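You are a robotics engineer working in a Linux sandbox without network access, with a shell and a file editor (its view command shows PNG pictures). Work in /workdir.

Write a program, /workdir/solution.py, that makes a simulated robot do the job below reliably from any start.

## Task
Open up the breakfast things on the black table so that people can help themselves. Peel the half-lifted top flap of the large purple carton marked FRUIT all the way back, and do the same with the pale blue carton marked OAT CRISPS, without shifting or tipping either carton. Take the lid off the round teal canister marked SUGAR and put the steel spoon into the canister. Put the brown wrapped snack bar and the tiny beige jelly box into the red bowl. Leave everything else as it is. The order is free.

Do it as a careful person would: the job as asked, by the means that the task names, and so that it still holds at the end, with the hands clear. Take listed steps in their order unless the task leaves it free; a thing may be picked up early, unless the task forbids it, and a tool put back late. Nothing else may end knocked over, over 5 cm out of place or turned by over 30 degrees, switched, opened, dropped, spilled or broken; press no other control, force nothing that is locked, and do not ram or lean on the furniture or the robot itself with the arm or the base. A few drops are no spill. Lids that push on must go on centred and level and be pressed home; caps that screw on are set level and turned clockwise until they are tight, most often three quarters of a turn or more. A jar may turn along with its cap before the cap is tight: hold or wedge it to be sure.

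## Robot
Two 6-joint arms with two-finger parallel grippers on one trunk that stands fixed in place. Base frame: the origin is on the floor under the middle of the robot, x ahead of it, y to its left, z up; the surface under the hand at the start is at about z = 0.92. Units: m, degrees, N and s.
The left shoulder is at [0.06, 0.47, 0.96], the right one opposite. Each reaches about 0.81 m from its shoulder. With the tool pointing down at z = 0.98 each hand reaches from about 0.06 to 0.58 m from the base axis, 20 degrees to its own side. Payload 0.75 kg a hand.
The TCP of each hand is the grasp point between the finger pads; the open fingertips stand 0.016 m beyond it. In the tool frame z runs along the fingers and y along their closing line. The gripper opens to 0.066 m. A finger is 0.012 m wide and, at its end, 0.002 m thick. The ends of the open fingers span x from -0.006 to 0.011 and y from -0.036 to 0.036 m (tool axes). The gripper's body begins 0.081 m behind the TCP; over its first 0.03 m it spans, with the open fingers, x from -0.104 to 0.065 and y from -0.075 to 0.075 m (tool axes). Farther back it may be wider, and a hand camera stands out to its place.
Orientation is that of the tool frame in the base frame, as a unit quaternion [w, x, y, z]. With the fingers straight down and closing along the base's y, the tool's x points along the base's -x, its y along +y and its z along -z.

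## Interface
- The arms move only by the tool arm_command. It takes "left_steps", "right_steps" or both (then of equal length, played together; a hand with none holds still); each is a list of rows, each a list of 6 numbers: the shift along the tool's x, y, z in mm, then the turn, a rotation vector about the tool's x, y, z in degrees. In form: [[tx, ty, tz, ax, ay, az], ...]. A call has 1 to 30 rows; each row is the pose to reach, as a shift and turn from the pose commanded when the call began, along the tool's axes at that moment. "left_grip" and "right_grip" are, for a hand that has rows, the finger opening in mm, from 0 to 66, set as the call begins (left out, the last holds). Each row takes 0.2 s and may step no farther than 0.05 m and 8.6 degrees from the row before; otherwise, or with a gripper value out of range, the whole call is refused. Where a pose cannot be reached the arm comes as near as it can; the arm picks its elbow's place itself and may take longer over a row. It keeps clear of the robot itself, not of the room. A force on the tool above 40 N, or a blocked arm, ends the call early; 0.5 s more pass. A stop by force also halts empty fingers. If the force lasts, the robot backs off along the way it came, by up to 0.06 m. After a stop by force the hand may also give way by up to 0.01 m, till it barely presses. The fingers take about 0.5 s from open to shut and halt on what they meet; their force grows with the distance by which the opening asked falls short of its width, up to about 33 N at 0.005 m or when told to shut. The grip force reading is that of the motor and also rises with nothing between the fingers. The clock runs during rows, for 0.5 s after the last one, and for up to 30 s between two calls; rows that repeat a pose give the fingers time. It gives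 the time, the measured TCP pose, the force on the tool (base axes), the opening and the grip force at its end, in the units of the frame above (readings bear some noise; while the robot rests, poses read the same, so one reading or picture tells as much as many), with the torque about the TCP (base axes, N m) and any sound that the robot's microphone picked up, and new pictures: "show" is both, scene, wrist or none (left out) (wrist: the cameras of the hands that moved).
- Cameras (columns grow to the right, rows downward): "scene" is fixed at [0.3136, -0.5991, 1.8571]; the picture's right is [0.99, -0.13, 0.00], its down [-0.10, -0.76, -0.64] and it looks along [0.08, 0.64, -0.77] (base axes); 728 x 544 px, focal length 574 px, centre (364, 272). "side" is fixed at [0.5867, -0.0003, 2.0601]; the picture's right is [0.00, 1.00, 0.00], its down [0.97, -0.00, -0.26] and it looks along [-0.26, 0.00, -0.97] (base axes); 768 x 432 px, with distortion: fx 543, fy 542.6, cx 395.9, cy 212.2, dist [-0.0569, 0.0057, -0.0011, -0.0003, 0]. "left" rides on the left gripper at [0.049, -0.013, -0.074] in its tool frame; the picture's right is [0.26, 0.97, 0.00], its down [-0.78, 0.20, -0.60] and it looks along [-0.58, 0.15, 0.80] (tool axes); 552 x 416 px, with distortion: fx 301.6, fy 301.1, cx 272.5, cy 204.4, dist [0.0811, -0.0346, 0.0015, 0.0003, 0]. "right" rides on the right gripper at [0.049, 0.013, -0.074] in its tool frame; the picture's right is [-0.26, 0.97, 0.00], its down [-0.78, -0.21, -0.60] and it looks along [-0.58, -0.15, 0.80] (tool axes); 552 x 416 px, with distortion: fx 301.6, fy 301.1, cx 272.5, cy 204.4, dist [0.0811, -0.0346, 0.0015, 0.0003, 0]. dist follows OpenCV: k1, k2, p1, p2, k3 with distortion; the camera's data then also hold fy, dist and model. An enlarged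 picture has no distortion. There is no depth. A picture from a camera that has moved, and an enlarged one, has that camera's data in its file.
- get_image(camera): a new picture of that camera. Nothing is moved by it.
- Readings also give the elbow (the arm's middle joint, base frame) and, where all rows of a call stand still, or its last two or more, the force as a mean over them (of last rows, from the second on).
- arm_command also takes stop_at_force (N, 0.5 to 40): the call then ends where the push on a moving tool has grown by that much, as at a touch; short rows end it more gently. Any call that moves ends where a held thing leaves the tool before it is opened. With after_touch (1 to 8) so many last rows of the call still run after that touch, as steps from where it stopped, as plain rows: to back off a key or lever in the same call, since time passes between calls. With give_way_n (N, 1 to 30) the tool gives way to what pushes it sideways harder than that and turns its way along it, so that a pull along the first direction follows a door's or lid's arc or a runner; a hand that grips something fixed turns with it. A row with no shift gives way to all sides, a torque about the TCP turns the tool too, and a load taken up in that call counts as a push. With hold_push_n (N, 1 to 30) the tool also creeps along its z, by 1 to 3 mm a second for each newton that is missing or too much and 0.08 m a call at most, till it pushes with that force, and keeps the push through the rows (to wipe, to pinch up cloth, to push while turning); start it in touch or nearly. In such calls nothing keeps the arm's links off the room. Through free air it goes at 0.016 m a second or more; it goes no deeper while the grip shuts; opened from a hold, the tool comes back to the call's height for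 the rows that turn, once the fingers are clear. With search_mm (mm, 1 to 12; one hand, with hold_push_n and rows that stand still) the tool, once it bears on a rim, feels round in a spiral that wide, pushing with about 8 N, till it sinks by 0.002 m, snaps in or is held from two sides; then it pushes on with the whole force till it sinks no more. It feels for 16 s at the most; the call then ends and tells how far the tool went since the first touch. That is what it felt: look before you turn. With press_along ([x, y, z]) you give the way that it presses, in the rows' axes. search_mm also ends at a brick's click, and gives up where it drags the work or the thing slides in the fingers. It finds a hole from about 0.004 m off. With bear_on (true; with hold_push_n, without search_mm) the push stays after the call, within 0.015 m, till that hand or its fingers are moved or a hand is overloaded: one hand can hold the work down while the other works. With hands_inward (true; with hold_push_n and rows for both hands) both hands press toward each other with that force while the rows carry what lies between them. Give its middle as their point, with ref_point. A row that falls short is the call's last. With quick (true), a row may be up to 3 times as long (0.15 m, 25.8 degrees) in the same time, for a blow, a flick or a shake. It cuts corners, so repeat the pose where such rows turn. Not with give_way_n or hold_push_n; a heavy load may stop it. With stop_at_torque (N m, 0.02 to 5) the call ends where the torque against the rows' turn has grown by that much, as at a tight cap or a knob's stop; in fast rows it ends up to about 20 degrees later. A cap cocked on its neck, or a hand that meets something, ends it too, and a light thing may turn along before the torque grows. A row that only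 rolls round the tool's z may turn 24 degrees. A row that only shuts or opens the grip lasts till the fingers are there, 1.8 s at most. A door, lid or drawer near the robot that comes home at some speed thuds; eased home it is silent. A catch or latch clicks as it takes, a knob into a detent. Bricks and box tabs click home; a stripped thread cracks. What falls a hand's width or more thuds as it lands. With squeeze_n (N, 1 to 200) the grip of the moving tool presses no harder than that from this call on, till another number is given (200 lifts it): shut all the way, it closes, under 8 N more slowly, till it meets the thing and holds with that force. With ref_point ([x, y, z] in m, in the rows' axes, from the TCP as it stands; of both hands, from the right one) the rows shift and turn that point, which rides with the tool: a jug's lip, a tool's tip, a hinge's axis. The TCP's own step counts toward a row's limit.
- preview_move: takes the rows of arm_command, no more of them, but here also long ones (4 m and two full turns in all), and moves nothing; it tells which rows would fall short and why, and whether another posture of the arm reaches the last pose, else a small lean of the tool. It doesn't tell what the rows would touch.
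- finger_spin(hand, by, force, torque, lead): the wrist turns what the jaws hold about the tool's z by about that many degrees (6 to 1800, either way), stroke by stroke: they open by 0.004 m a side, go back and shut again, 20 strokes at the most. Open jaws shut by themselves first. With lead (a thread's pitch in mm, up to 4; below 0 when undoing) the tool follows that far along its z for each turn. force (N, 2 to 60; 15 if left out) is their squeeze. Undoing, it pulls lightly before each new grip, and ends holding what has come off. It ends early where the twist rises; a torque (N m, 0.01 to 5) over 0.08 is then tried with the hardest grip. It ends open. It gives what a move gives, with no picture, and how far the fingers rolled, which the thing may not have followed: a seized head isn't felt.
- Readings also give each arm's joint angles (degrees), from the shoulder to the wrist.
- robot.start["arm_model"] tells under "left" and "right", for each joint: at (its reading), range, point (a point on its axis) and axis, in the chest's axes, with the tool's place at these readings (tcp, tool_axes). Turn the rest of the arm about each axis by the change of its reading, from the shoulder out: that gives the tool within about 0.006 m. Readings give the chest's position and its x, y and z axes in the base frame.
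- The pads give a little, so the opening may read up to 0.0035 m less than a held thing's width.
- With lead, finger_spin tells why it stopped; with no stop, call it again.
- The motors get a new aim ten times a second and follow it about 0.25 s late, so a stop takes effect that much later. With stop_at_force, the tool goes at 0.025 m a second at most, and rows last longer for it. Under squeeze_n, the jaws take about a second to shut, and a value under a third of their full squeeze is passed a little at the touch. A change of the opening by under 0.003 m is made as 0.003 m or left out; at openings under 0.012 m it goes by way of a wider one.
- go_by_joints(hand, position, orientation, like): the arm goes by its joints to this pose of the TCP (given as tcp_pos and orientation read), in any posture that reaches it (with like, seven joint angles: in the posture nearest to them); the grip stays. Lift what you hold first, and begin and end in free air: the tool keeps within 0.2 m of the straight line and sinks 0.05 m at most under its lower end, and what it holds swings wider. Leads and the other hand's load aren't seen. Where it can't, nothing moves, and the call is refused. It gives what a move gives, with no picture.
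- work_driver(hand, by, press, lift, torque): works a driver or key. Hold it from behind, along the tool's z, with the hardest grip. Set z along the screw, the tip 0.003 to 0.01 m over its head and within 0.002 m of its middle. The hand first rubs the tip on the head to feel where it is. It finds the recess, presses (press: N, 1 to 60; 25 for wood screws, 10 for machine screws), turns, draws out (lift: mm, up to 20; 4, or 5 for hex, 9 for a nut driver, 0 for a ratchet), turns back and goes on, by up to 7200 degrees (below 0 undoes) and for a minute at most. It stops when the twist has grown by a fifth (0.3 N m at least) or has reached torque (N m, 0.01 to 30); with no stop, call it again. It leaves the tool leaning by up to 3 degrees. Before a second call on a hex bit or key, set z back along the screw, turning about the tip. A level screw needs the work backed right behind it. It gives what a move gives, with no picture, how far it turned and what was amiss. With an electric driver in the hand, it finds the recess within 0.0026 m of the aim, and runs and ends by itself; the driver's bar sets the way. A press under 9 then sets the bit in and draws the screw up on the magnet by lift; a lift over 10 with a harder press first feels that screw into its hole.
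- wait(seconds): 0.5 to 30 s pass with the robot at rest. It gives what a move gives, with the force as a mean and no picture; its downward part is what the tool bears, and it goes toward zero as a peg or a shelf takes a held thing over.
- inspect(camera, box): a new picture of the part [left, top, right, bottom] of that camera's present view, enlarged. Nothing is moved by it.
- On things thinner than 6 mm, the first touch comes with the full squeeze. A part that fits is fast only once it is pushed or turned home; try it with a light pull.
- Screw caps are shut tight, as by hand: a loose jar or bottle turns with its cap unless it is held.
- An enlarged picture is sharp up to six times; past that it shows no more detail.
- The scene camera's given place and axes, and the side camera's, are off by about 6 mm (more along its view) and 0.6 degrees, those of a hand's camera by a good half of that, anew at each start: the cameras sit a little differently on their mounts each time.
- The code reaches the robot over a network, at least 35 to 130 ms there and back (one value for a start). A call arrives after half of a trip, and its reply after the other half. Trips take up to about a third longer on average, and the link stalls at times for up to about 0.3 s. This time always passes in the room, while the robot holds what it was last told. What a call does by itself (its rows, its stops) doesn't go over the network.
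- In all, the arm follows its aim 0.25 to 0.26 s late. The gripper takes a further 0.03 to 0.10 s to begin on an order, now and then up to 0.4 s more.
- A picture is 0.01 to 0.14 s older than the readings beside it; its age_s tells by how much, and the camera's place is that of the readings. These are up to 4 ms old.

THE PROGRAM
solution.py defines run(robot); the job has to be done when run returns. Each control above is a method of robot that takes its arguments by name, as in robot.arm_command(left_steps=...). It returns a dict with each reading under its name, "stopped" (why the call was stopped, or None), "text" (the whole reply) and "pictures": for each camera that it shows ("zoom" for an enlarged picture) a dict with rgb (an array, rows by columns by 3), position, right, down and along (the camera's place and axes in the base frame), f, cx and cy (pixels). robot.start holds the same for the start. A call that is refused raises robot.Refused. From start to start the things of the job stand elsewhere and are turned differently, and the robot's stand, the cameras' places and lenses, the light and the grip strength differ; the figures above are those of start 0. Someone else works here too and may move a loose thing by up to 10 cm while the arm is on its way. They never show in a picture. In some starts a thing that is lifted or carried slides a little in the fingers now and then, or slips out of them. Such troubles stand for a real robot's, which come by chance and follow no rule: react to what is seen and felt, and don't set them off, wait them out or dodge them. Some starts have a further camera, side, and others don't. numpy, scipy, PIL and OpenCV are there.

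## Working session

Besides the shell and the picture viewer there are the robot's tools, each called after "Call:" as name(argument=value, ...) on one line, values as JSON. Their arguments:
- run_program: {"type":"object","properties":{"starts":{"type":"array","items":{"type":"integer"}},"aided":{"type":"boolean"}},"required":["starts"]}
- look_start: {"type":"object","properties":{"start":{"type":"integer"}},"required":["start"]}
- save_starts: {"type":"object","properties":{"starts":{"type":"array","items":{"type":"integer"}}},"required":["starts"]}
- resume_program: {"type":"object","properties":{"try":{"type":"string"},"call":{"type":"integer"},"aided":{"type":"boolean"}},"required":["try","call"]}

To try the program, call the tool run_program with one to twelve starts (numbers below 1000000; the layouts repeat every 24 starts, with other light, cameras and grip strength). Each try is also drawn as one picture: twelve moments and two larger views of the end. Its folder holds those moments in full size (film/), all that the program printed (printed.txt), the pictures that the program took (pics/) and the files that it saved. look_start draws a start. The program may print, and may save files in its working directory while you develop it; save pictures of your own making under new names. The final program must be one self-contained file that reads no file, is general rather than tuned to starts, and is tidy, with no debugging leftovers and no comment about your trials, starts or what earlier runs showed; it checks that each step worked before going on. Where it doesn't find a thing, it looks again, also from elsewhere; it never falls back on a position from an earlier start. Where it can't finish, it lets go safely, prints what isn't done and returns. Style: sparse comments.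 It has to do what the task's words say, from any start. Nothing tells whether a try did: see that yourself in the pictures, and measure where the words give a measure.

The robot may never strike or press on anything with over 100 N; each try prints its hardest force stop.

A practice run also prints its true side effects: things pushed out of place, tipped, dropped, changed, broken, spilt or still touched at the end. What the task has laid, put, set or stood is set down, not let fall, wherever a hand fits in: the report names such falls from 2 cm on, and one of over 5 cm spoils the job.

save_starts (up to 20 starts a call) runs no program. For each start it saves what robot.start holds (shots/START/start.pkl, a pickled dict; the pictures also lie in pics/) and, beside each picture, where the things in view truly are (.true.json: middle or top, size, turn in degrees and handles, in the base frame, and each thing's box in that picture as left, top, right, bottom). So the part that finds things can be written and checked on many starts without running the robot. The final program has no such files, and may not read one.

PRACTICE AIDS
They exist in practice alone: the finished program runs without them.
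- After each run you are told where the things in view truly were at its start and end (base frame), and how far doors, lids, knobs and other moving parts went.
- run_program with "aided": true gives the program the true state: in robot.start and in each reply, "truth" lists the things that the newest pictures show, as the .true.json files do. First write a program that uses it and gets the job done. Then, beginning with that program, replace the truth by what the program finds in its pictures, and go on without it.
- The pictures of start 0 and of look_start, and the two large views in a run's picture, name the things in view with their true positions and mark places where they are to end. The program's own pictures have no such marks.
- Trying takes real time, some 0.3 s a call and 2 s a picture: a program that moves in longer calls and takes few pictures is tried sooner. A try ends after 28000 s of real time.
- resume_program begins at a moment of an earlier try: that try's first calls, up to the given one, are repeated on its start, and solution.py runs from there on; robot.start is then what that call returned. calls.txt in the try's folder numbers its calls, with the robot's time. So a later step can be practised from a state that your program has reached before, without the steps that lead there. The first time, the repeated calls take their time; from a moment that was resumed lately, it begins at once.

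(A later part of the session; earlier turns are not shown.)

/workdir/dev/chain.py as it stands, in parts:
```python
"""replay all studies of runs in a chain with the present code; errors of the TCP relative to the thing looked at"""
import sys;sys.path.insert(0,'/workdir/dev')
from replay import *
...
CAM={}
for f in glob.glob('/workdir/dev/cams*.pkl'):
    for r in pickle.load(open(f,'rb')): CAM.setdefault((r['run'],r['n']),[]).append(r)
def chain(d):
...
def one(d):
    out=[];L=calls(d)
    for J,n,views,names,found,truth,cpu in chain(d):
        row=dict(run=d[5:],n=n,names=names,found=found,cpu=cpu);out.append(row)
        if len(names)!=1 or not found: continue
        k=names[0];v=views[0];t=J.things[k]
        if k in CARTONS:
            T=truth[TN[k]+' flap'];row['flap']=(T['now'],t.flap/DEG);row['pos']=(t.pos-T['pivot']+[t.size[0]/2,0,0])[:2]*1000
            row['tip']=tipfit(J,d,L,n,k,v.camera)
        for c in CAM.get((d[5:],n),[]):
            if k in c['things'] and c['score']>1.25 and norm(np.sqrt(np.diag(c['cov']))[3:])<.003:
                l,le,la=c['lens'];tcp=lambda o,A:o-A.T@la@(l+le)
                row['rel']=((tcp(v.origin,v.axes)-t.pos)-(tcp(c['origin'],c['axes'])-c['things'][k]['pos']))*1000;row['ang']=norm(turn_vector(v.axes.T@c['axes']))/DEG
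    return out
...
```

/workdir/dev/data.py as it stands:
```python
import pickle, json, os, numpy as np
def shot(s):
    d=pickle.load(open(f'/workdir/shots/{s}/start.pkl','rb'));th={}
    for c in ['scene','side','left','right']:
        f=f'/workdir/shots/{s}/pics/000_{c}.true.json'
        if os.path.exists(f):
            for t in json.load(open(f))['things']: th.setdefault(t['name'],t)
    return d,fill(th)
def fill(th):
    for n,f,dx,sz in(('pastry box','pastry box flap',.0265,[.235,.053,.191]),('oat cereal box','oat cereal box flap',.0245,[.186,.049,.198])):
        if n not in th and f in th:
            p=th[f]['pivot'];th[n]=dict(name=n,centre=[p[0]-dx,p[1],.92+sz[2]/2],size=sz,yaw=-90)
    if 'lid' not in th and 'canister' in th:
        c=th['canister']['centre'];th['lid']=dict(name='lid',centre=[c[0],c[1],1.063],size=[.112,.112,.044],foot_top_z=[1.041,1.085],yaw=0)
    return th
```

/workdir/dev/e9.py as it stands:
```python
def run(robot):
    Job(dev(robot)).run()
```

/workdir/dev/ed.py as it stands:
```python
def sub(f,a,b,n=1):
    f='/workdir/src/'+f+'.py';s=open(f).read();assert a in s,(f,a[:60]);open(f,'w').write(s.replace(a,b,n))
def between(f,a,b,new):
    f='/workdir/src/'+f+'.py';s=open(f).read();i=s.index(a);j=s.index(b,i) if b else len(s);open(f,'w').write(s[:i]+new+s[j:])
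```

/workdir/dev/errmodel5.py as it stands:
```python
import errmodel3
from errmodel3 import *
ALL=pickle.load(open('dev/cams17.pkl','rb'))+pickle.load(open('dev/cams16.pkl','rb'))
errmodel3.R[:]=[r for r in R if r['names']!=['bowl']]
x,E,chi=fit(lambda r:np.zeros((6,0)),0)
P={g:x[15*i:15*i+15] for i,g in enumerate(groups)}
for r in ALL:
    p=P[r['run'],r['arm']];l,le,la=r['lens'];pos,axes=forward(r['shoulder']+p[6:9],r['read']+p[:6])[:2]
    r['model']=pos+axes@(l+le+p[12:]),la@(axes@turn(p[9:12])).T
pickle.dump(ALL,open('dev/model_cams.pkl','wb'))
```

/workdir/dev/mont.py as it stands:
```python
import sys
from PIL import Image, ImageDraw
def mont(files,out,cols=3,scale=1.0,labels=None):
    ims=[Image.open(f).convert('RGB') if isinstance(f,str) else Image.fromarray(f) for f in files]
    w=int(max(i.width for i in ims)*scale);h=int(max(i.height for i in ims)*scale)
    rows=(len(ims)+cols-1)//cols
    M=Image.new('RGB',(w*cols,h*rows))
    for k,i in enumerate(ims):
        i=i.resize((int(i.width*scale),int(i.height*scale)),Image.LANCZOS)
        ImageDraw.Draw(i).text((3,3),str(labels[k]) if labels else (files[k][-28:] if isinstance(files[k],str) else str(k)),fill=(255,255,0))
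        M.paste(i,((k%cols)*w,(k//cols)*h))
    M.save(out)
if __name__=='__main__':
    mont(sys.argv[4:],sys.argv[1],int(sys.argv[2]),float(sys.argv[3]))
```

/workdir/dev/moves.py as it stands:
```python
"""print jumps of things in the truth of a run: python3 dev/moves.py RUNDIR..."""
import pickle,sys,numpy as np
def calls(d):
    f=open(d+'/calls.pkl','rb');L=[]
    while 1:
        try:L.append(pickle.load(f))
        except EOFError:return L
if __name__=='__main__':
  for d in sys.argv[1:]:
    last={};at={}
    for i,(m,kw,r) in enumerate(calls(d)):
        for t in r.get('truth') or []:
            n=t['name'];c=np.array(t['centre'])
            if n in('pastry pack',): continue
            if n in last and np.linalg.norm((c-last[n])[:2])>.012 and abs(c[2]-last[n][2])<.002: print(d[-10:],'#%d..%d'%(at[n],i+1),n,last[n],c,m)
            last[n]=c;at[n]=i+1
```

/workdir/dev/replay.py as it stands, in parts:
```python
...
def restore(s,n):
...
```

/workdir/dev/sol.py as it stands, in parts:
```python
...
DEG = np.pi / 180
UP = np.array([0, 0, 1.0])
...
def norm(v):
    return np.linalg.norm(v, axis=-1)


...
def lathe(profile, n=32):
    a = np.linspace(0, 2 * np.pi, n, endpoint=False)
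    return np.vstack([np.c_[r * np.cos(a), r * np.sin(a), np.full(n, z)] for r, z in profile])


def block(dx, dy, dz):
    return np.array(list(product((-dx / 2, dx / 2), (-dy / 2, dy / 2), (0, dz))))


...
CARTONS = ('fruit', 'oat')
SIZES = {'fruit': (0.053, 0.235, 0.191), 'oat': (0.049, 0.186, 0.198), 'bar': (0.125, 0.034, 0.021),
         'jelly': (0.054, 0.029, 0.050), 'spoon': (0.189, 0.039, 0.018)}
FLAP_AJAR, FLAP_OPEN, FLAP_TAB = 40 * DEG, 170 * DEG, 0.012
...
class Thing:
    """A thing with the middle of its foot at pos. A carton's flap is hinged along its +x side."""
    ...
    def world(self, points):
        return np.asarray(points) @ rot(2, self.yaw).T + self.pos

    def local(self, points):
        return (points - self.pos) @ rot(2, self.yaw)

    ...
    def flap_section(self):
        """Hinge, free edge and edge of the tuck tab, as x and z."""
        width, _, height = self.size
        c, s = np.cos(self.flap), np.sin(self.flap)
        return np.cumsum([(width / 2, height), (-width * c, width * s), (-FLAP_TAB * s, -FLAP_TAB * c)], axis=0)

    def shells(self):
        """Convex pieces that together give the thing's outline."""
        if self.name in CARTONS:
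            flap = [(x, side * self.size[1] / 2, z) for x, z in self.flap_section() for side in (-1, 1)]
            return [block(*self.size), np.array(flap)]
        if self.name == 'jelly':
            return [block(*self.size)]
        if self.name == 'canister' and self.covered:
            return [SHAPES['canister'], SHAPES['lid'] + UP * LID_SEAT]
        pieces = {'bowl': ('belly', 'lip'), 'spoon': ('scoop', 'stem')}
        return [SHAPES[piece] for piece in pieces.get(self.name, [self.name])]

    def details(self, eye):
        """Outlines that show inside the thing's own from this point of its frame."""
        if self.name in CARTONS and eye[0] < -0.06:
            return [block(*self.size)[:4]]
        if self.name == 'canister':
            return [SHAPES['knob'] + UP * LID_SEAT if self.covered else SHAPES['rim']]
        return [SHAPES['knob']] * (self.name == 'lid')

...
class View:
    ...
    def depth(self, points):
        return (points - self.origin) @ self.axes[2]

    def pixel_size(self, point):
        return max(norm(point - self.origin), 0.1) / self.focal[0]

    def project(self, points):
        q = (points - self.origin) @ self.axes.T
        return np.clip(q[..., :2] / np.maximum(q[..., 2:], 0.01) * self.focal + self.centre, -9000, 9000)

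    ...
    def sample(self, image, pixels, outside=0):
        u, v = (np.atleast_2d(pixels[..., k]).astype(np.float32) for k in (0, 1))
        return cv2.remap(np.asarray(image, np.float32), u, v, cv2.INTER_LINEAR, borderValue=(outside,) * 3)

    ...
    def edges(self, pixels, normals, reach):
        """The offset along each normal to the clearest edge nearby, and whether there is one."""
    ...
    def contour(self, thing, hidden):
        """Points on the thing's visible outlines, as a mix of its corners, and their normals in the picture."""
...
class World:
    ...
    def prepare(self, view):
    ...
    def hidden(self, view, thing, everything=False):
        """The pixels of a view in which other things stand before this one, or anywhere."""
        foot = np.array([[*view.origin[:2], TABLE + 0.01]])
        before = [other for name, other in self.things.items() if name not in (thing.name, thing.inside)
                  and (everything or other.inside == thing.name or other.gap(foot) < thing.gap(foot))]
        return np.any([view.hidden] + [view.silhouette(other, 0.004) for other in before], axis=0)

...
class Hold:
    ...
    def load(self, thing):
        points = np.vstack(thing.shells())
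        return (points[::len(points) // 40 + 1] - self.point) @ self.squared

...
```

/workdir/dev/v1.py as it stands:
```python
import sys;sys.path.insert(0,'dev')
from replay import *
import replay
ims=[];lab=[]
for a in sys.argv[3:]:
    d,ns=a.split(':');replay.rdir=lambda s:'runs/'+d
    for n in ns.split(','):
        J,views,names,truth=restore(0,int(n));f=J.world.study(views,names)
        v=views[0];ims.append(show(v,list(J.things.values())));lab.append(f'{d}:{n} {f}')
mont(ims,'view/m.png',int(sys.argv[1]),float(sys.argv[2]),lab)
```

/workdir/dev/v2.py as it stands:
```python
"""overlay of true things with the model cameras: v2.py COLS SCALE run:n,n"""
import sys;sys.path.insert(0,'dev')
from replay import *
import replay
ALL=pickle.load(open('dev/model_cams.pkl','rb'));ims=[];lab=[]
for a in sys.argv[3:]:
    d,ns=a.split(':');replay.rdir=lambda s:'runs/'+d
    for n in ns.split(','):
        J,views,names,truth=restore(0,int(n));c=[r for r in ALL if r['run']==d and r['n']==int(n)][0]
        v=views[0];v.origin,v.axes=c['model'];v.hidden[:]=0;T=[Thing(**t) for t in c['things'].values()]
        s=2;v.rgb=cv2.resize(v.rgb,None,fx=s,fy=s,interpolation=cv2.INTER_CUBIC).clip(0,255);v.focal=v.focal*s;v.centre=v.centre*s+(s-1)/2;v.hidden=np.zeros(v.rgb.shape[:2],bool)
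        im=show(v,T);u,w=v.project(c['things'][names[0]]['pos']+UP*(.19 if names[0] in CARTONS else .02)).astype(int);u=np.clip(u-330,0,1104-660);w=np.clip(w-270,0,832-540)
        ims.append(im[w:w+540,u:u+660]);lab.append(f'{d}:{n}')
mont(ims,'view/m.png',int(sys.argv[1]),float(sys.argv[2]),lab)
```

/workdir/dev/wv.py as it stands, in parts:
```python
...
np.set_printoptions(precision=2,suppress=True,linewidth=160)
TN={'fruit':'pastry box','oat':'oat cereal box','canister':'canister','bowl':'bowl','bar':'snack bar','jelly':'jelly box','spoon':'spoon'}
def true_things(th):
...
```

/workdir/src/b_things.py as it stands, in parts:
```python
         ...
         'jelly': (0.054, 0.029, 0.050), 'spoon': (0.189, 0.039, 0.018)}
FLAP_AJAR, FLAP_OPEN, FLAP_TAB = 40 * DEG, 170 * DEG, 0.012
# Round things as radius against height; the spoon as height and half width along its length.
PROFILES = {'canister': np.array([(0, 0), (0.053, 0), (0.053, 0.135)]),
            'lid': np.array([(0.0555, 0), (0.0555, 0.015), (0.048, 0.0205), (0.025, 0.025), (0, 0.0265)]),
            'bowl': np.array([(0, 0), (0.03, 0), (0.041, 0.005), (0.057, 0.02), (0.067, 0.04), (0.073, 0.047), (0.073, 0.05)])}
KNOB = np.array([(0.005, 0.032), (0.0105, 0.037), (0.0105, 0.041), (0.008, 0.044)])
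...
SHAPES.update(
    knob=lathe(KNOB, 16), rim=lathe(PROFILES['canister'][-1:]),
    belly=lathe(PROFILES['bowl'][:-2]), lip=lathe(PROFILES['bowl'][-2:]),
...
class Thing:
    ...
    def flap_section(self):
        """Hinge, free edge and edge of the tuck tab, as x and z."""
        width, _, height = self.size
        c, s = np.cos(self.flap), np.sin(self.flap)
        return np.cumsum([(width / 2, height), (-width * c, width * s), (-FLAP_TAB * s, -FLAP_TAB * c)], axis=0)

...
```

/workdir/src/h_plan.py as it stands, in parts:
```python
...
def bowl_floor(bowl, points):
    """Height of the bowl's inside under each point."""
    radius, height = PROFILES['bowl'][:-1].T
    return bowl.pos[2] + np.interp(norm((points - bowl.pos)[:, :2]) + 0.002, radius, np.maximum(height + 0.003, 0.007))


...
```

View /workdir/view/m.png

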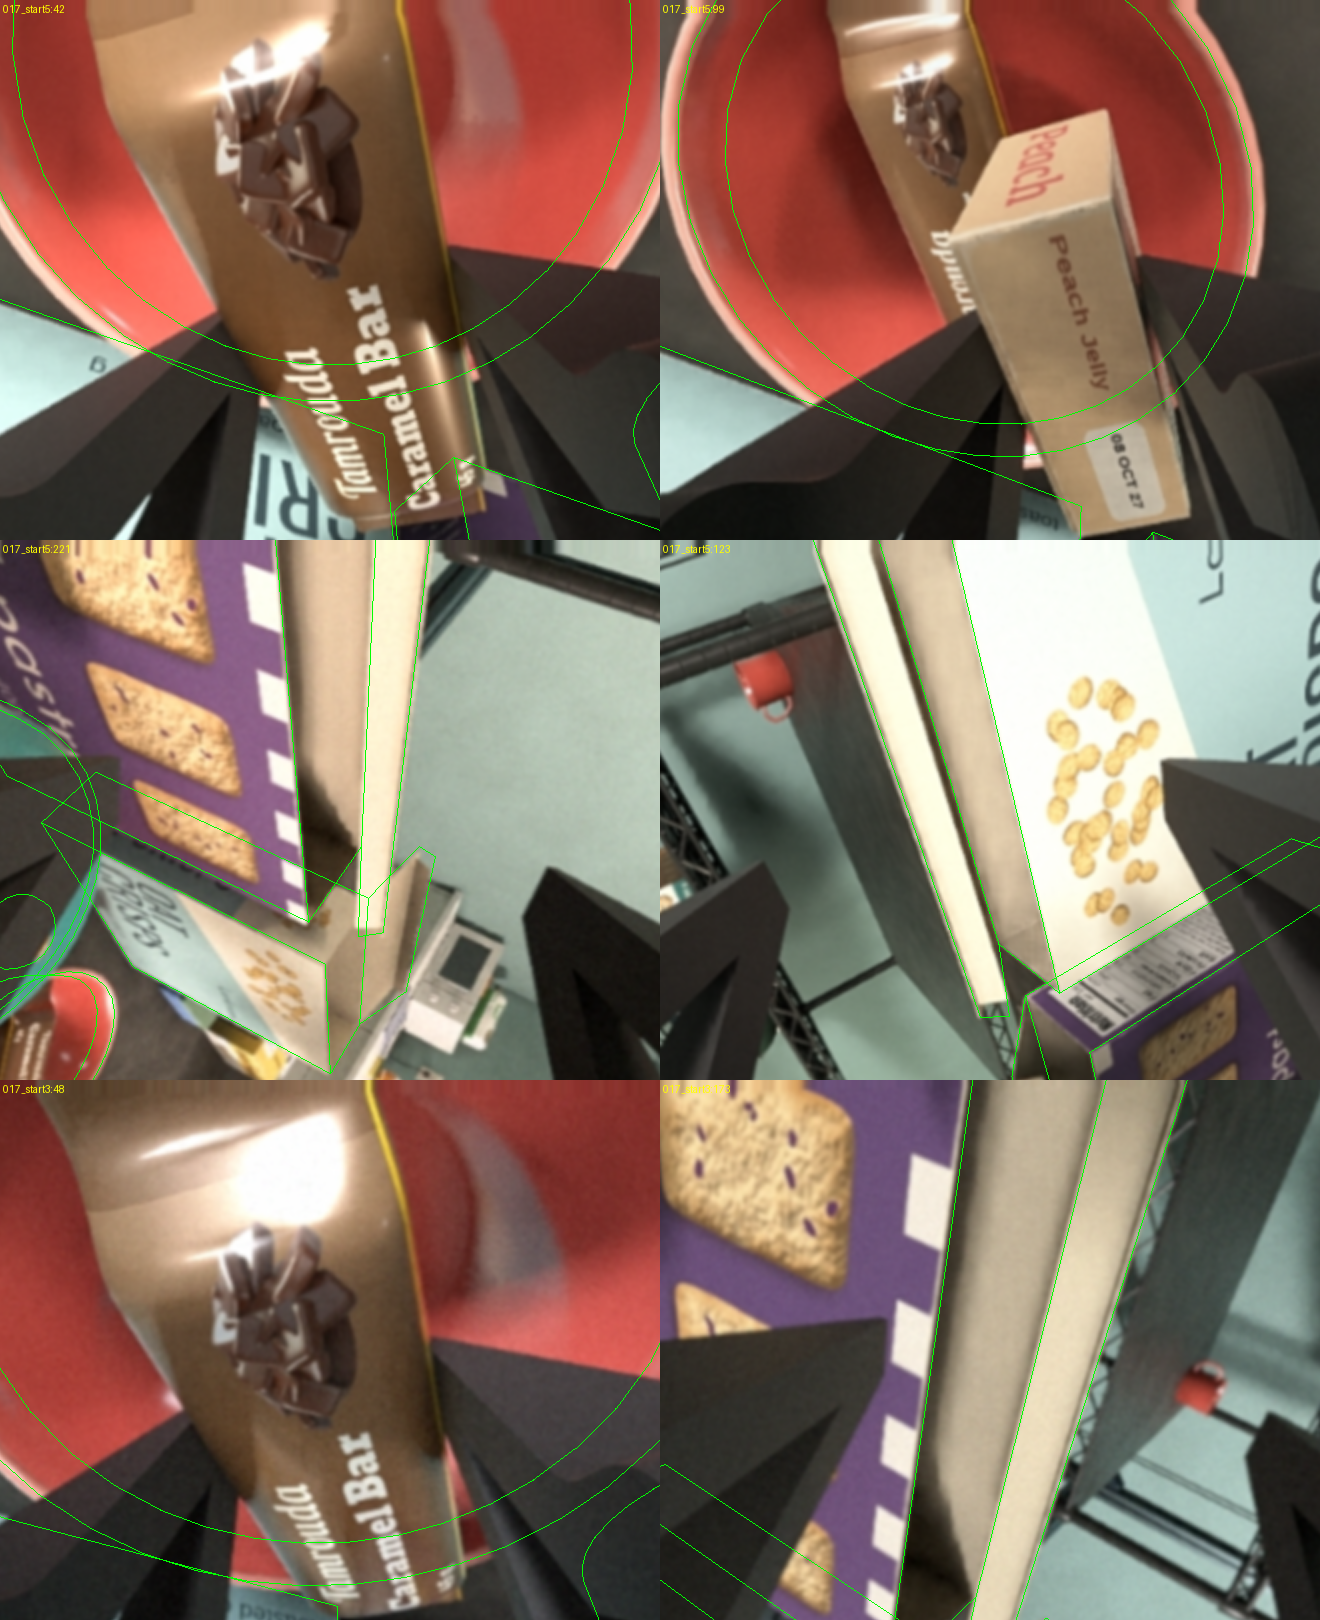

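```bash
cd /workdir; cat > dev/t_shape.py <<'E'
import sys;sys.path.insert(0,'dev')
from replay import *
import replay
ALL=pickle.load(open('dev/model_cams.pkl','rb'))
def one(run):
    replay.rdir=lambda s:'runs/'+run;out=[]
    for n in sorted({r['n'] for r in ALL if r['run']==run}):
        J,views,names,truth=restore(0,n);W=J.world
        views=[v for v in views if v.camera.name in W.arms]
        for v,c in zip(views,[r for r in ALL if r['run']==run and r['n']==n]):
            W.prepare(v);v.origin,v.axes=c['model'];W.things.clear();W.things.update({k:Thing(**t) for k,t in c['things'].items()})
            for k,t in W.things.items():
                mix,nr=v.contour(t,W.hidden(v,t))
                if len(mix)<8: continue
                loc=mix@np.vstack(t.shells()+t.details(t.local(v.origin)));P=t.world(loc);px=v.project(P)
                ps=v.depth(P)/v.focal[0];steps=np.arange(-.009,.00901,.00025)
                lines=px[:,None]+nr[:,None]*(steps[None,:]/ps[:,None])[...,None]
                prof=v.sample(v.rgb,lines);eye=t.local(v.origin)
                out.append((run,n,k,t.covered,t.flap,loc,eye,ps,prof.astype(np.uint8)))
    return out
from multiprocessing import Pool
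pickle.dump(sum(Pool(2).map(one,sorted({r['run'] for r in ALL})),[]),open('dev/shape.out','wb'))
E
OMP_NUM_THREADS=1 python3 dev/t_shape.py; cat > dev/t_shape2.py <<'E'
import sys;sys.path.insert(0,'dev')
from wv import *
D=pickle.load(open('dev/shape.out','rb'));steps=np.arange(-9,9.01,.25)
def rep(name,sel,label,near=9):
    P=[]
    for run,n,k,cov,flap,loc,eye,ps,prof in D:
        if k!=name: continue
        out=loc[:,:2]/np.maximum(norm(loc[:,:2]),1e-6)[:,None]@(eye[:2]/norm(eye[:2]))
        m=sel(loc,out,cov,flap)&(ps<near)
        if m.sum()>3: P.append(np.sqrt(prof[m].astype(float)))
    if not P: return
    G=[norm(p[:,4:]-p[:,:-4]).mean(0) for p in P];g=np.mean(G,0);pk=[steps[2:-2][x.argmax()] for x in G]
    print('%-9s %-22s views %3d peak %+.1f  per-view %s'%(name,label,len(P),steps[2:-2][g.argmax()],np.percentile(pk,[15,50,85])),' '.join('%d'%(10*x) for x in g[2::4]))
for a,b,l in((.5,1.1,'near'),(-.5,.5,'side'),(-1.1,-.5,'far')):
    rep('bowl',lambda p,o,c,f:(p[:,2]>.046)&(o>a)&(o<b),'lip '+l)
    rep('bowl',lambda p,o,c,f:(p[:,2]>.046)&(o>a)&(o<b),'lip close '+l,.0007)
    rep('bowl',lambda p,o,c,f:(p[:,2]<.041)&(o>a)&(o<b),'belly '+l)
    rep('canister',lambda p,o,c,f:(p[:,2]<.002)&(o>a)&(o<b),'foot '+l)
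    rep('canister',lambda p,o,c,f:(p[:,2]>.002)&(p[:,2]<.11)&(o>a)&(o<b),'wall '+l)
    rep('canister',lambda p,o,c,f:(p[:,2]>.12)&(norm(p[:,:2])>.04)&c&(o>a)&(o<b),'lid '+l)
    rep('canister',lambda p,o,c,f:(p[:,2]>.12)&(norm(p[:,:2])<.02)&c&(o>a)&(o<b),'knob '+l)
    rep('canister',lambda p,o,c,f:(p[:,2]>.13)&(not c)&(o>a)&(o<b),'rim '+l)
for k in CARTONS:
    w,L,h=SIZES[k]
    rep(k,lambda p,o,c,f:(p[:,2]<.001)&(p[:,0]<-w/2+.001),'front foot')
    rep(k,lambda p,o,c,f:(abs(p[:,2]-h)<.0001)&(p[:,0]<-w/2+.001),'front top')
    rep(k,lambda p,o,c,f:(p[:,2]>.001)&(p[:,2]<h-.001)&(p[:,0]<0),'front ends')
    rep(k,lambda p,o,c,f:(p[:,2]>.001)&(p[:,2]<h-.001)&(p[:,0]>0),'back ends')
    rep(k,lambda p,o,c,f:(p[:,2]>h+.03)&(abs(p[:,1])<L/2-.001)&(f<1),'flap edge')
    rep(k,lambda p,o,c,f:(p[:,2]>h+.015)&(p[:,2]<h+.028)&(abs(p[:,1])<L/2-.001)&(f<1),'tab edge')
    rep(k,lambda p,o,c,f:(abs(p[:,2]-h)<.0001)&(p[:,0]>w/2-.001)&(abs(p[:,1])<L/2-.001),'hinge')
    rep(k,lambda p,o,c,f:(p[:,2]>h+.001)&(abs(p[:,1])>L/2-.0001),'flap ends')
    rep(k,lambda p,o,c,f:(p[:,2]>h+.001)&(abs(p[:,1])<L/2-.001)&(f>2.5),'open flap')
rep('jelly',lambda p,o,c,f:p[:,2]>.049,'top');rep('jelly',lambda p,o,c,f:p[:,2]<.001,'foot');rep('jelly',lambda p,o,c,f:(p[:,2]>.001)&(p[:,2]<.049),'sides')
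rep('bar',lambda p,o,c,f:abs(p[:,0])>.062,'ends');rep('bar',lambda p,o,c,f:abs(p[:,0])<.045,'sides')
rep('spoon',lambda p,o,c,f:p[:,0]>.03,'scoop');rep('spoon',lambda p,o,c,f:p[:,0]<.02,'stem')
E
python3 dev/t_shape2.py
```

```text
bowl      lip near               views 141 peak +2.0  per-view [0.75 2.   3.  ] 3 4 5 8 14 18 18 16 17 25 29 25 15 5 2 1 2
bowl      lip close near         views  53 peak +2.2  per-view [0.7  2.25 3.25] 3 4 4 6 11 14 17 19 21 25 31 29 17 4 1 2 3
bowl      belly near             views 116 peak +1.5  per-view [-7.44  0.75  2.  ] 9 9 10 10 11 11 11 11 12 15 15 11 8 5 3 2 2
canister  foot near              views 130 peak -1.0  per-view [-1.75 -0.75  0.41] 1 1 1 1 3 6 11 13 11 7 4 3 2 2 1 2 2
canister  wall near              views   1 peak -0.2  per-view [-0.25 -0.25 -0.25] 2 4 6 7 10 12 16 19 21 13 4 1 0 0 0 0 0
canister  lid near               views  23 peak -0.2  per-view [-0.75 -0.25  0.42] 8 13 9 5 4 2 5 19 25 10 5 3 2 3 2 3 4
canister  knob near              views  46 peak +0.8  per-view [-1.31  0.62  1.5 ] 2 3 4 5 6 8 9 9 13 17 10 6 6 6 6 4 4
canister  rim near               views  41 peak -1.0  per-view [-2.25 -1.5  -0.5 ] 3 4 4 4 5 10 20 28 21 14 9 5 3 2 4 2 1
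bowl      lip side               views 192 peak +2.8  per-view [1.66 2.75 3.75] 2 3 3 4 5 8 12 14 13 15 21 23 16 9 5 3 2
bowl      lip close side         views  52 peak +2.5  per-view [1.75 2.5  3.34] 3 4 4 4 5 7 13 19 19 20 31 33 17 6 2 3 3
bowl      belly side             views  17 peak +1.2  per-view [-4.85  0.5   1.75] 7 9 10 11 11 11 12 12 12 13 12 7 4 3 2 2 1
canister  foot side              views  60 peak -0.2  per-view [-0.79  0.    0.5 ] 1 1 1 2 2 3 7 12 12 9 5 3 2 1 1 1 1
canister  wall side              views 143 peak +0.2  per-view [-0.5   0.5   1.25] 2 2 2 2 3 3 5 8 11 10 6 3 2 1 1 1 1
canister  lid side               views 137 peak +0.0  per-view [-0.5   0.25  1.5 ] 2 2 2 2 3 3 5 12 16 11 8 6 5 5 4 4 4
canister  knob side              views  86 peak +0.2  per-view [-0.25  0.    0.5 ] 2 3 3 4 5 6 8 12 18 13 7 4 2 2 2 2 2
canister  rim side               views  42 peak -1.2  per-view [-2.25 -1.12  0.21] 2 3 3 4 7 13 21 23 20 14 8 4 3 3 3 3 3
bowl      lip far                views 180 peak +2.8  per-view [1.25 2.88 4.04] 3 3 3 3 4 6 9 10 9 12 18 19 15 9 5 3 2
bowl      lip close far          views  21 peak +2.5  per-view [2.   2.75 3.5 ] 2 1 2 2 3 6 11 19 13 17 34 35 20 8 3 3 4
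canister  lid far                views 122 peak +0.8  per-view [0.25 1.   3.17] 2 2 2 2 2 2 3 6 12 13 8 6 5 4 4 4 4
canister  knob far               views  55 peak -0.8  per-view [-1.25 -0.75  0.25] 2 2 2 3 2 4 13 26 19 7 3 4 3 3 4 4 4
canister  rim far                views  36 peak -1.8  per-view [-2.69 -1.75 -0.81] 2 2 2 3 6 15 22 17 12 9 6 4 3 3 3 3 3
fruit     front foot             views 214 peak +0.0  per-view [-1.    0.25  1.25] 5 4 4 4 4 4 6 10 12 9 6 3 2 1 1 1 1
fruit     front top              views 205 peak +0.0  per-view [-4.9  -0.25  0.75] 9 5 4 4 4 5 8 16 19 13 7 4 3 3 3 3 3
fruit     front ends             views 281 peak +0.8  per-view [-0.5   1.25  3.  ] 3 3 3 3 3 3 5 6 9 10 8 7 5 4 3 3 3
fruit     back ends              views  63 peak +0.0  per-view [-5.43  0.25  1.25] 4 5 5 5 4 5 5 8 9 7 4 2 1 1 1 2 3
fruit     flap edge              views 108 peak -0.5  per-view [-1.5 -0.5  1. ] 0 0 1 1 3 6 11 13 14 12 6 4 2 2 2 2 2
fruit     tab edge               views  36 peak +2.0  per-view [0.75 1.88 2.5 ] 3 1 1 0 0 0 1 2 6 11 13 9 4 3 3 3 3
fruit     hinge                  views   8 peak +1.8  per-view [0.75 1.62 3.43] 1 1 1 1 2 3 5 8 14 18 18 15 9 5 3 2 2
fruit     flap ends              views 156 peak -0.8  per-view [-3.25 -1.    0.25] 3 3 4 6 6 7 10 13 11 8 4 3 2 2 2 2 2
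fruit     open flap              views  71 peak -0.5  per-view [-1.25 -0.5   0.38] 3 2 2 2 2 4 8 16 18 9 4 2 2 2 2 2 2
oat       front foot             views 219 peak +0.0  per-view [-0.75  0.    1.  ] 2 2 2 1 2 4 9 16 19 15 8 4 2 2 1 1 1
oat       front top              views 207 peak +0.0  per-view [-0.75  0.25  1.25] 1 1 1 1 1 2 5 11 19 14 9 5 3 3 3 3 3
oat       front ends             views 283 peak +0.2  per-view [-0.25  0.5   1.5 ] 2 2 1 1 1 2 5 12 16 14 9 6 4 3 3 3 3
oat       back ends              views 112 peak +0.0  per-view [-0.75  0.    1.34] 2 2 3 3 4 4 8 17 22 17 10 5 3 1 1 1 1
oat       flap edge              views  77 peak +0.5  per-view [-0.9  0.5  1.5] 0 1 1 2 2 5 10 12 15 17 10 6 4 2 2 2 2
oat       tab edge               views  26 peak +1.5  per-view [0.44 1.5  2.06] 2 2 2 1 2 2 3 4 6 12 11 7 6 6 6 6 6
oat       hinge                  views  11 peak +3.8  per-view [-1.75  3.    4.38] 1 1 1 2 2 4 5 4 5 6 6 9 9 7 4 2 1
oat       flap ends              views 182 peak -0.5  per-view [-5.25 -1.    1.5 ] 3 4 5 5 5 5 6 7 7 6 4 3 3 3 3 3 2
oat       open flap              views 114 peak -1.0  per-view [-2.25 -1.25  0.  ] 2 2 2 2 3 5 9 11 9 6 4 2 2 1 1 1 1
jelly     top                    views  98 peak -0.2  per-view [-2.5  -0.25  1.  ] 2 3 4 7 9 13 13 21 25 17 11 7 5 2 1 1 1
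jelly     foot                   views  86 peak -0.2  per-view [-1.5  -0.25  1.25] 3 3 5 7 6 9 9 18 24 19 12 4 3 2 3 3 3
jelly     sides                  views 100 peak +0.0  per-view [-2.75 -0.25  1.  ] 3 3 5 8 6 9 15 20 26 19 7 5 2 1 1 1 1
bar       ends                   views  52 peak -0.8  per-view [-1.75 -0.12  0.75] 5 3 2 2 2 3 8 14 12 8 5 3 2 2 2 2 2
bar       sides                  views  68 peak -0.5  per-view [-6.48 -1.12  0.  ] 9 8 7 7 8 8 10 12 12 8 4 2 2 2 2 2 1
spoon     scoop                  views  88 peak +0.0  per-view [-8.25 -4.25  0.25] 9 8 8 8 7 7 7 9 9 8 5 3 2 2 1 1 1
spoon     stem                   views 115 peak -0.5  per-view [-2.   -0.5   0.75] 13 11 11 9 8 11 13 16 16 14 9 5 2 2 2 1 1
```

```bash
cd /workdir
python3 - <<'E'
import sys;sys.path.insert(0,'/workdir/dev')
from ed import *
sub('src/b_things.py',"(0.03, 0), (0.041, 0.005), (0.057, 0.02), (0.067, 0.04), (0.073, 0.047), (0.073, 0.05)","(0.03, 0), (0.042, 0.005), (0.0585, 0.02), (0.0685, 0.04), (0.0755, 0.047), (0.0755, 0.05)")
sub('src/b_things.py',"170 * DEG, 0.012","170 * DEG, 0.0137")
sub('src/b_things.py',"rim=lathe(PROFILES['canister'][-1:])","rim=lathe([(0.0517, 0.135)])")
sub('src/b_things.py',"(-width * c, width * s)","(-(width - 0.0005) * c, (width - 0.0005) * s)") if 0 else 0
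sub('src/h_plan.py',"norm((points - bowl.pos)[:, :2]) + 0.002","norm((points - bowl.pos)[:, :2]) + 0.0035")
E
cat dev/ed.py; python3 dev/build.py dev/rec.py dev/e9.py; export OMP_NUM_THREADS=1; python3 dev/truecam2.py '017*' dev/cams17.pkl;  python3 dev/truecam2.py '016*' dev/cams16.pkl; sed -i "s/^errmodel3.R\[:\]=.*//" dev/errmodel5.py; python3 dev/errmodel5.py
```

```text
def sub(f,a,b,n=1):
    f='/workdir/src/'+f+'.py';s=open(f).read();assert a in s,(f,a[:60]);open(f,'w').write(s.replace(a,b,n))
def between(f,a,b,new):
    f='/workdir/src/'+f+'.py';s=open(f).read();i=s.index(a);j=s.index(b,i) if b else len(s);open(f,'w').write(s[:i]+new+s[j:])
142
274
250 20
median chi 3.34 p90 7.31 ang 0.47 pos 3.0 glob [] +- []Traceback (most recent call last):
  File "<stdin>", line 3, in <module>
  File "/workdir/dev/ed.py", line 2, in sub
    f='/workdir/src/'+f+'.py';s=open(f).read();assert a in s,(f,a[:60]);open(f,'w').write(s.replace(a,b,n))
                                ~~~~^^^
FileNotFoundError: [Errno 2] No such file or directory: '/workdir/src/src/b_things.py.py'
```

```bash
cd /workdir; python3 - <<'E'
import sys;sys.path.insert(0,'/workdir/dev')
from ed import *
sub('b_things',"(0.03, 0), (0.041, 0.005), (0.057, 0.02), (0.067, 0.04), (0.073, 0.047), (0.073, 0.05)","(0.03, 0), (0.042, 0.005), (0.0585, 0.02), (0.0685, 0.04), (0.0755, 0.047), (0.0755, 0.05)")
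sub('b_things',"170 * DEG, 0.012","170 * DEG, 0.0137")
sub('b_things',"rim=lathe(PROFILES['canister'][-1:])","rim=lathe([(0.0517, 0.135)])")
sub('h_plan',"norm((points - bowl.pos)[:, :2]) + 0.002","norm((points - bowl.pos)[:, :2]) + 0.0035")
E
python3 dev/build.py dev/rec.py dev/e9.py; export OMP_NUM_THREADS=1; python3 dev/truecam2.py '017*' dev/cams17.pkl;  python3 dev/truecam2.py '016*' dev/cams16.pkl; python3 dev/errmodel5.py; python3 dev/errmodel4.py | tail -12
```

```text
142
274
260 20
median chi 2.50 p90 5.41 ang 0.34 pos 2.1 glob [] +- []
 [0.36 0.3  0.53 0.59 0.49 0.51]]
median chi 2.50 p90 5.38 ang 0.34 pos 2.1 glob [-0.    0.01 -0.01  0.01 -0.01 -0.  ] +- [0.01 0.01 0.01 0.01 0.01 0.01]
all 59 chi 2.0 mean [ 0.09 -0.06 -0.01] [-0.97 -0.23  0.89] sd [0.21 0.18 0.13] [1.63 1.03 1.62]
bar 20 chi 2.6 mean [-0.04 -0.08  0.02] [-0.48  0.05 -0.43] sd [0.33 0.33 0.09] [0.96 0.94 2.13]
bowl 33 chi 2.2 mean [-0.03  0.3   0.02] [0.95 0.31 0.81] sd [0.41 0.38 0.31] [1.43 1.78 1.05]
jelly 12 chi 2.3 mean [ 0.07  0.04 -0.01] [ 0.02 -0.25 -0.43] sd [0.15 0.27 0.07] [0.64 0.55 1.51]
oat 30 chi 3.9 mean [-0.01  0.05 -0.1 ] [-0.23  0.93 -0.07] sd [0.27 0.73 0.4 ] [2.77 1.91 1.81]
fruit 35 chi 4.2 mean [-0.04  0.03 -0.2 ] [ 1.53 -1.48 -0.76] sd [0.21 0.56 0.29] [2.94 3.03 1.81]
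canister 35 chi 2.1 mean [-0.07  0.09 -0.02] [0.37 0.48 0.36] sd [0.19 0.48 0.16] [1.83 1.39 1.63]
spoon 28 chi 2.1 mean [-0.09  0.04 -0.01] [-0.1   0.35  0.07] sd [0.33 0.23 0.13] [1.09 1.57 2.36]
median chi 2.49 p90 5.08 ang 0.33 pos 2.0 glob [-0.12 -0.21 -0.32  0.09 -0.22 -0.05] +- [0.05 0.04 0.04 0.04 0.04 0.02]
median chi 2.48 p90 5.07 ang 0.33 pos 2.0 glob [-0.17 -0.18 -0.03  0.11 -0.2  -0.09  0.1   0.11  0.35  0.05  0.2   0.01] +- [0.07 0.05 0.11 0.05 0.16 0.04 0.09 0.15 0.06 0.11 0.05 0.04]
```

```bash
cd /workdir; python3 - <<'E'
s=open('dev/chain.py').read()
s=s.replace("""for f in glob.glob('/workdir/dev/cams*.pkl'):
    for r in pickle.load(open(f,'rb')): CAM.setdefault((r['run'],r['n']),[]).append(r)""","""for r in pickle.load(open('/workdir/dev/model_cams.pkl','rb')): CAM.setdefault((r['run'],r['n']),[]).append(r);r['origin'],r['axes']=r['model']""")
s=s.replace(" and c['score']>1.25 and norm(np.sqrt(np.diag(c['cov']))[3:])<.003"," and not(d[5:]=='017_start6' and k=='oat' and n>130)")
open('dev/chain.py','w').write(s)
E
OMP_NUM_THREADS=1 python3 dev/chain.py '01[67]*'
```

```text
bowl     36 mean [0.9 0.2 0.2] rms [1.2 0.7 1. ] max [3. 2. 4.] ang med 0.4 max 1.1
canister 52 mean [ 1.1 -0.7 -0.4] rms [1.7 1.2 1.4] max [4. 4. 4.] ang med 0.6 max 1.3
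fruit    36 mean [ 2.8 -2.1 -2.1] rms [5.4 2.9 3.3] max [13.  6.  8.] ang med 0.8 max 1.6
oat      32 mean [ 2.   0.3 -0.8] rms [2.5 1.1 1. ] max [5. 3. 2.] ang med 0.5 max 0.8
bar      22 mean [ 1.7 -0.4  0.1] rms [4.  2.2 1.8] max [17.  9.  3.] ang med 0.3 max 0.6
jelly    52 mean [ 0.8 -0.1  1.7] rms [1.5 1.7 2.1] max [3. 4. 4.] ang med 0.5 max 0.8
spoon    61 mean [ 0.9 -0.   0.5] rms [1.6 1.  1.4] max [4. 3. 3.] ang med 0.9 max 1.2
tip 16/0o:-3,-2 16/0f:-5,-6 16/1o:-6,+1 16/1f:-0,-1 16/10o:+0,-1 16/10f:-2,-1 16/3o:+0,+0 16/3f:+6,+5 16/4o:-0,+1 16/4f:+0,-1 16/5o:+1,+2 17/10o:-1,-1 17/10f:-4,-3 17/3o:-2,-1 17/3f:+6,+5 17/5o:+1,+1 17/5f:+0,+8 17/6o:+21,+11 17/6f:-4,-4
tip mean [0.43 0.64] sd [5.62 3.9 ]
flap 165:+4 170:+0 158:+7 170:+4 170:+5 170:+4 170:+4 163:+6 160:+5 170:+4 167:+5 130:-27 168:+5 170:+1 166:+5 161:+7 161:+7 161:+7 166:+7 159:+6 159:+7 159:+7 170:+5 148:+17 148:+17 148:+17 154:+14 111:+14 111:+14 111:+14 111:+15 170:-4 166:+7
missed [('016_start10', 284, 'lid'), ('016_start4', 312, 'spoon'), ('016_start4', 329, 'spoon'), ('016_start4', 333, 'spoon'), ('016_start4', 350, 'spoon'), ('016_start4', 354, 'spoon'), ('016_start4', 371, 'spoon'), ('017_start5', 387, 'canister'), ('017_start5', 390, 'canister'), ('017_start5', 393, 'canister'), ('017_start5', 396, 'canister'), ('017_start5', 399, 'canister'), ('017_start5', 402, 'canister')] cpu 0.18
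```

```bash
cd /workdir; cat > dev/t_shape3.py <<'E'
import sys;sys.path.insert(0,'dev')
from replay import *
import replay
ALL=pickle.load(open('dev/model_cams.pkl','rb'))
P=np.zeros(7)  # hinge x, hinge z, flap length, tab length, tab bend, flap end inset, tab end inset
def shells(self,old=Thing.shells):
    if self.name not in CARTONS: return old(self)
    w,L,h=self.size;c,s=np.cos(self.flap),np.sin(self.flap);l=w+P[2];t=.013+P[3]
    sec=np.cumsum([(w/2+P[0],h+P[1]),(-l*c,l*s),(-t*s-P[4]*c,-t*c+P[4]*s)],axis=0)
    return [block(*self.size),np.array([(x,side*(L/2-i),z) for (x,z),i in zip(sec,(P[5],P[5],P[6])) for side in(-1,1)])]
Thing.shells=shells
V=[]
for run in sorted({r['run'] for r in ALL}):
    replay.rdir=lambda s:'runs/'+run
    for n in sorted({r['n'] for r in ALL if r['run']==run and (len(r['names'])>3 or r['names'][0] in CARTONS+('canister',))}):
        J,views,names,truth=restore(0,n);W=J.world
        views=[v for v in views if v.camera.name in W.arms]
        for v,c in zip(views,[r for r in ALL if r['run']==run and r['n']==n]):
            W.prepare(v);v.origin,v.axes=c['model'];W.things.clear();W.things.update({k:Thing(**t) for k,t in c['things'].items()})
            hid={k:W.hidden(v,W.things[k]) for k in CARTONS if k in W.things}
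            v.masks=v.balanced=v.rgb=v.table=v.camera=None;v.tone=v.tone.astype(np.float16)
            V.append((v,[(W.things[k],h) for k,h in hid.items()]))
print(len(V))
for k in CARTONS:
  P[:]=0
  for it in range(3):
    A=[];b=[];tag=[]
    for v,ts in V:
        for t,h in ts:
            if t.name!=k: continue
            mix,nr=v.contour(t,h)
            if len(mix)<8: continue
            eye=t.local(v.origin);f=lambda:(v.project(mix@t.world(np.vstack(t.shells()+t.details(eye))))*nr).sum(1)
            px=v.project(mix@t.world(np.vstack(t.shells()+t.details(eye))));ps=v.pixel_size(t.pos+UP*.2)
            off,ok=v.edges(px,nr,max(2,int(.004/ps)));f0=f();J=[]
            for i in range(7): P[i]+=1e-4;J.append((f()-f0)/1e-4);P[i]-=1e-4
            w=ok/np.hypot(.6,.001/ps)/np.hypot(1,off*ps/.002)/max(1,len(mix)/40)**.5
            A.append(np.transpose(J)*w[:,None]);b.append(off*w)
    A=np.vstack(A);b=np.concatenate(b);P+=np.linalg.lstsq(A,b,rcond=None)[0]
  print(k,P*1000,np.sqrt(np.diag(np.linalg.inv(A.T@A)))*1000)
E
OMP_NUM_THREADS=1 python3 dev/t_shape3.py
```

```text
191
fruit [-0.53  0.07  0.02  0.21 -3.02  1.74  6.06] [0.24 0.19 0.33 0.09 0.21 0.26 0.37]
oat [-0.72  0.24  0.35 -0.26 -3.85  0.71  7.86] [0.13 0.07 0.16 0.1  0.22 0.15 0.34]
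```

```bash
cd /workdir; python3 - <<'E'
import sys,glob;sys.path.insert(0,'dev')
from moves import *
for d in sorted(glob.glob('runs/01[4-7]*')):
    L=calls(d)
    for nm in('oat cereal box flap','pastry box flap'):
        out=[];last=None;p0=None
        for m,kw,r in L:
            T=[t for t in r.get('truth') or [] if t['name']==nm]
            if not T: continue
            T=T[0];p0=p0 or T['pivot']
            if last is not None and abs(T['now']-last)>1: out.append('%d:%d'%(T['now'],round((T['pivot'][0]-p0[0])*1000)))
            last=T['now']
        if out: print(d[5:],nm[:3],' '.join(out[1::2]))
E
```

```text
014_start0 oat 47:1 58:0 70:0 87:1 93:1 102:1 112:1 121:1 130:1 143:1 148:1
014_start0 pas 48:0 58:0 74:0 88:0 98:0 108:0 120:0 127:0 138:0 148:0 159:0 170:2
014_start2 oat 49:1 59:1 70:1 87:-1 94:-1 104:-1 112:-1 123:-1 131:-1 144:-1 160:-1
014_start2 pas 48:0 59:0 71:0 84:-1 91:0 98:0 110:0 118:0 128:0 138:0 143:0 170:2
016_start0 oat 50:1 62:1 74:0 89:0 98:1 106:1 116:1 125:1 135:1 146:1 155:1 165:6
016_start0 pas 53:0 67:0 80:0 92:0 102:0 112:0 123:0 133:0 143:0 152:0 163:0 170:2
016_start1 oat 48:1 56:1 70:1 83:0 106:-9 110:6 120:6 129:6 138:6
016_start1 pas 47:0 58:0 70:0 82:0 91:0 100:0 111:0 121:0 131:0 139:0 153:0 164:0
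016_start10 oat 44:1 58:1 68:1 82:1 88:1 97:1 106:1 117:1 130:1 144:1 162:1
016_start10 pas 47:0 55:0 69:0 81:0 93:0 101:0 111:0 120:0 129:0 140:0 147:0 156:0
016_start3 oat 53:1 64:1 77:0 88:0 94:0 104:0 113:0 124:0 137:0 143:0 170:7
016_start3 pas 49:-1 61:-1 70:-1 91:-8 98:-2 105:-1 114:-1 121:-1 135:-1 148:-1 162:-1
016_start4 oat 48:0 60:0 73:0 93:-4 101:-3 105:0 113:0 122:0 130:0 145:0 158:0
016_start4 pas 47:0 59:0 71:0 83:0 91:0 99:0 107:0 120:0 128:0 136:0 153:0 169:0
016_start5 oat 47:1 60:1 72:1 98:-10 101:1 106:1 116:1 122:1 133:1 148:1 166:1
016_start5 pas 44:0 53:0 64:0 77:0 91:-3 111:-9 107:3 93:17 95:20 104:20 119:20
017_start10 oat 51:1 65:1 76:1 89:1 101:1 117:1 132:1 149:1 156:1 164:1
017_start10 pas 48:0 61:0 73:0 88:0 103:0 116:0 129:0 145:0 157:0 163:0 170:0
017_start3 oat 50:4 67:1 79:1 89:1 107:1 120:1 139:1 149:1 160:1 164:1
017_start3 pas 46:0 59:0 73:-3 79:-1 91:-1 103:-1 116:-1 132:-1 148:-1 155:-1 160:-1
017_start5 oat 51:1 66:-1 77:0 84:1 101:1 114:1 126:1 144:1 149:1 156:1 160:1 169:1
017_start5 pas 46:0 61:0 74:0 85:-1 96:-1 107:-1 116:1 111:8 129:8 140:8 145:8 151:10
017_start6 oat 48:1 63:0 74:1 115:-8 115:27 128:27 147:27 158:27
017_start6 pas 52:0 65:0 79:0 95:0 110:0 122:0 138:0 153:0 166:0 164:0
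```

```bash
cd /workdir; python3 - <<'E'
import sys;sys.path.insert(0,'/workdir/dev')
from ed import *
sub('b_things',"FLAP_AJAR, FLAP_OPEN, FLAP_TAB = 40 * DEG, 170 * DEG, 0.0137","FLAP_AJAR, FLAP_OPEN = 40 * DEG, 170 * DEG")
between('b_things',"        c, s = np.cos(self.flap), np.sin(self.flap)","\n    def shells","""        angles = self.flap - np.array([0, 105 * DEG])
        parts = np.c_[-np.cos(angles), np.sin(angles)] * [[width], [0.0135]]
        return np.cumsum([(width / 2 - 0.0005, height), *parts], axis=0)
""")
sub('b_things',"flap = [(x, side * self.size[1] / 2, z) for x, z in self.flap_section() for side in (-1, 1)]",
"halves = self.size[1] / 2 - np.array([0.001, 0.001, 0.007])\n            flap = [(x, side * half, z) for (x, z), half in zip(self.flap_section(), halves) for side in (-1, 1)]")
E
python3 dev/build.py dev/rec.py dev/e9.py; export OMP_NUM_THREADS=1; python3 dev/truecam2.py '017*' dev/cams17.pkl;  python3 dev/truecam2.py '016*' dev/cams16.pkl; python3 dev/errmodel5.py;python3 dev/chain.py '01[67]*' | grep -v missed
```

```text
142
274
269 20
median chi 2.26 p90 4.50 ang 0.29 pos 1.8 glob [] +- []
bowl     36 mean [0.9 0.2 0.2] rms [1.2 0.7 1. ] max [3. 2. 4.] ang med 0.4 max 1.0
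canister 52 mean [ 0.7 -0.6 -0.4] rms [1.5 1.2 1.4] max [4. 4. 4.] ang med 0.5 max 1.3
fruit    36 mean [ 2.3 -1.9 -1.9] rms [4.9 2.8 3.2] max [13.  6.  8.] ang med 0.8 max 1.6
oat      32 mean [ 1.4  0.4 -0.6] rms [1.9 1.  0.8] max [4. 3. 2.] ang med 0.4 max 0.7
bar      22 mean [ 1.7 -0.4  0.1] rms [4.1 2.1 1.7] max [17.  9.  3.] ang med 0.3 max 0.6
jelly    52 mean [ 0.6 -0.2  1.7] rms [1.6 1.9 2.1] max [3. 4. 4.] ang med 0.5 max 0.8
spoon    61 mean [ 0.5 -0.   0.5] rms [1.3 1.1 1.3] max [3. 3. 3.] ang med 0.9 max 1.2
tip 16/0o:-3,-2 16/0f:-5,-5 16/1o:-6,+1 16/1f:-0,-1 16/10o:+0,-1 16/10f:-1,-1 16/3o:-0,-0 16/3f:+6,+5 16/4o:-0,+1 16/4f:+1,-1 16/5o:+1,+1 17/10o:-1,-1 17/10f:-3,-2 17/3o:-2,-1 17/3f:+6,+5 17/5o:+1,+1 17/5f:+0,+8 17/6o:+21,+12 17/6f:-4,-4
tip mean [0.52 0.79] sd [5.68 4.11]
flap 165:+1 170:-2 158:+3 170:+2 170:+2 170:+2 170:+1 163:+3 160:+2 170:+1 167:+2 130:-21 168:+2 170:-2 166:+2 161:+3 161:+3 161:+3 166:+3 159:+2 159:+3 159:+3 170:+2 148:+13 148:+13 148:+13 154:+11 111:+8 111:+8 111:+7 111:+7 170:-3 166:+4
```

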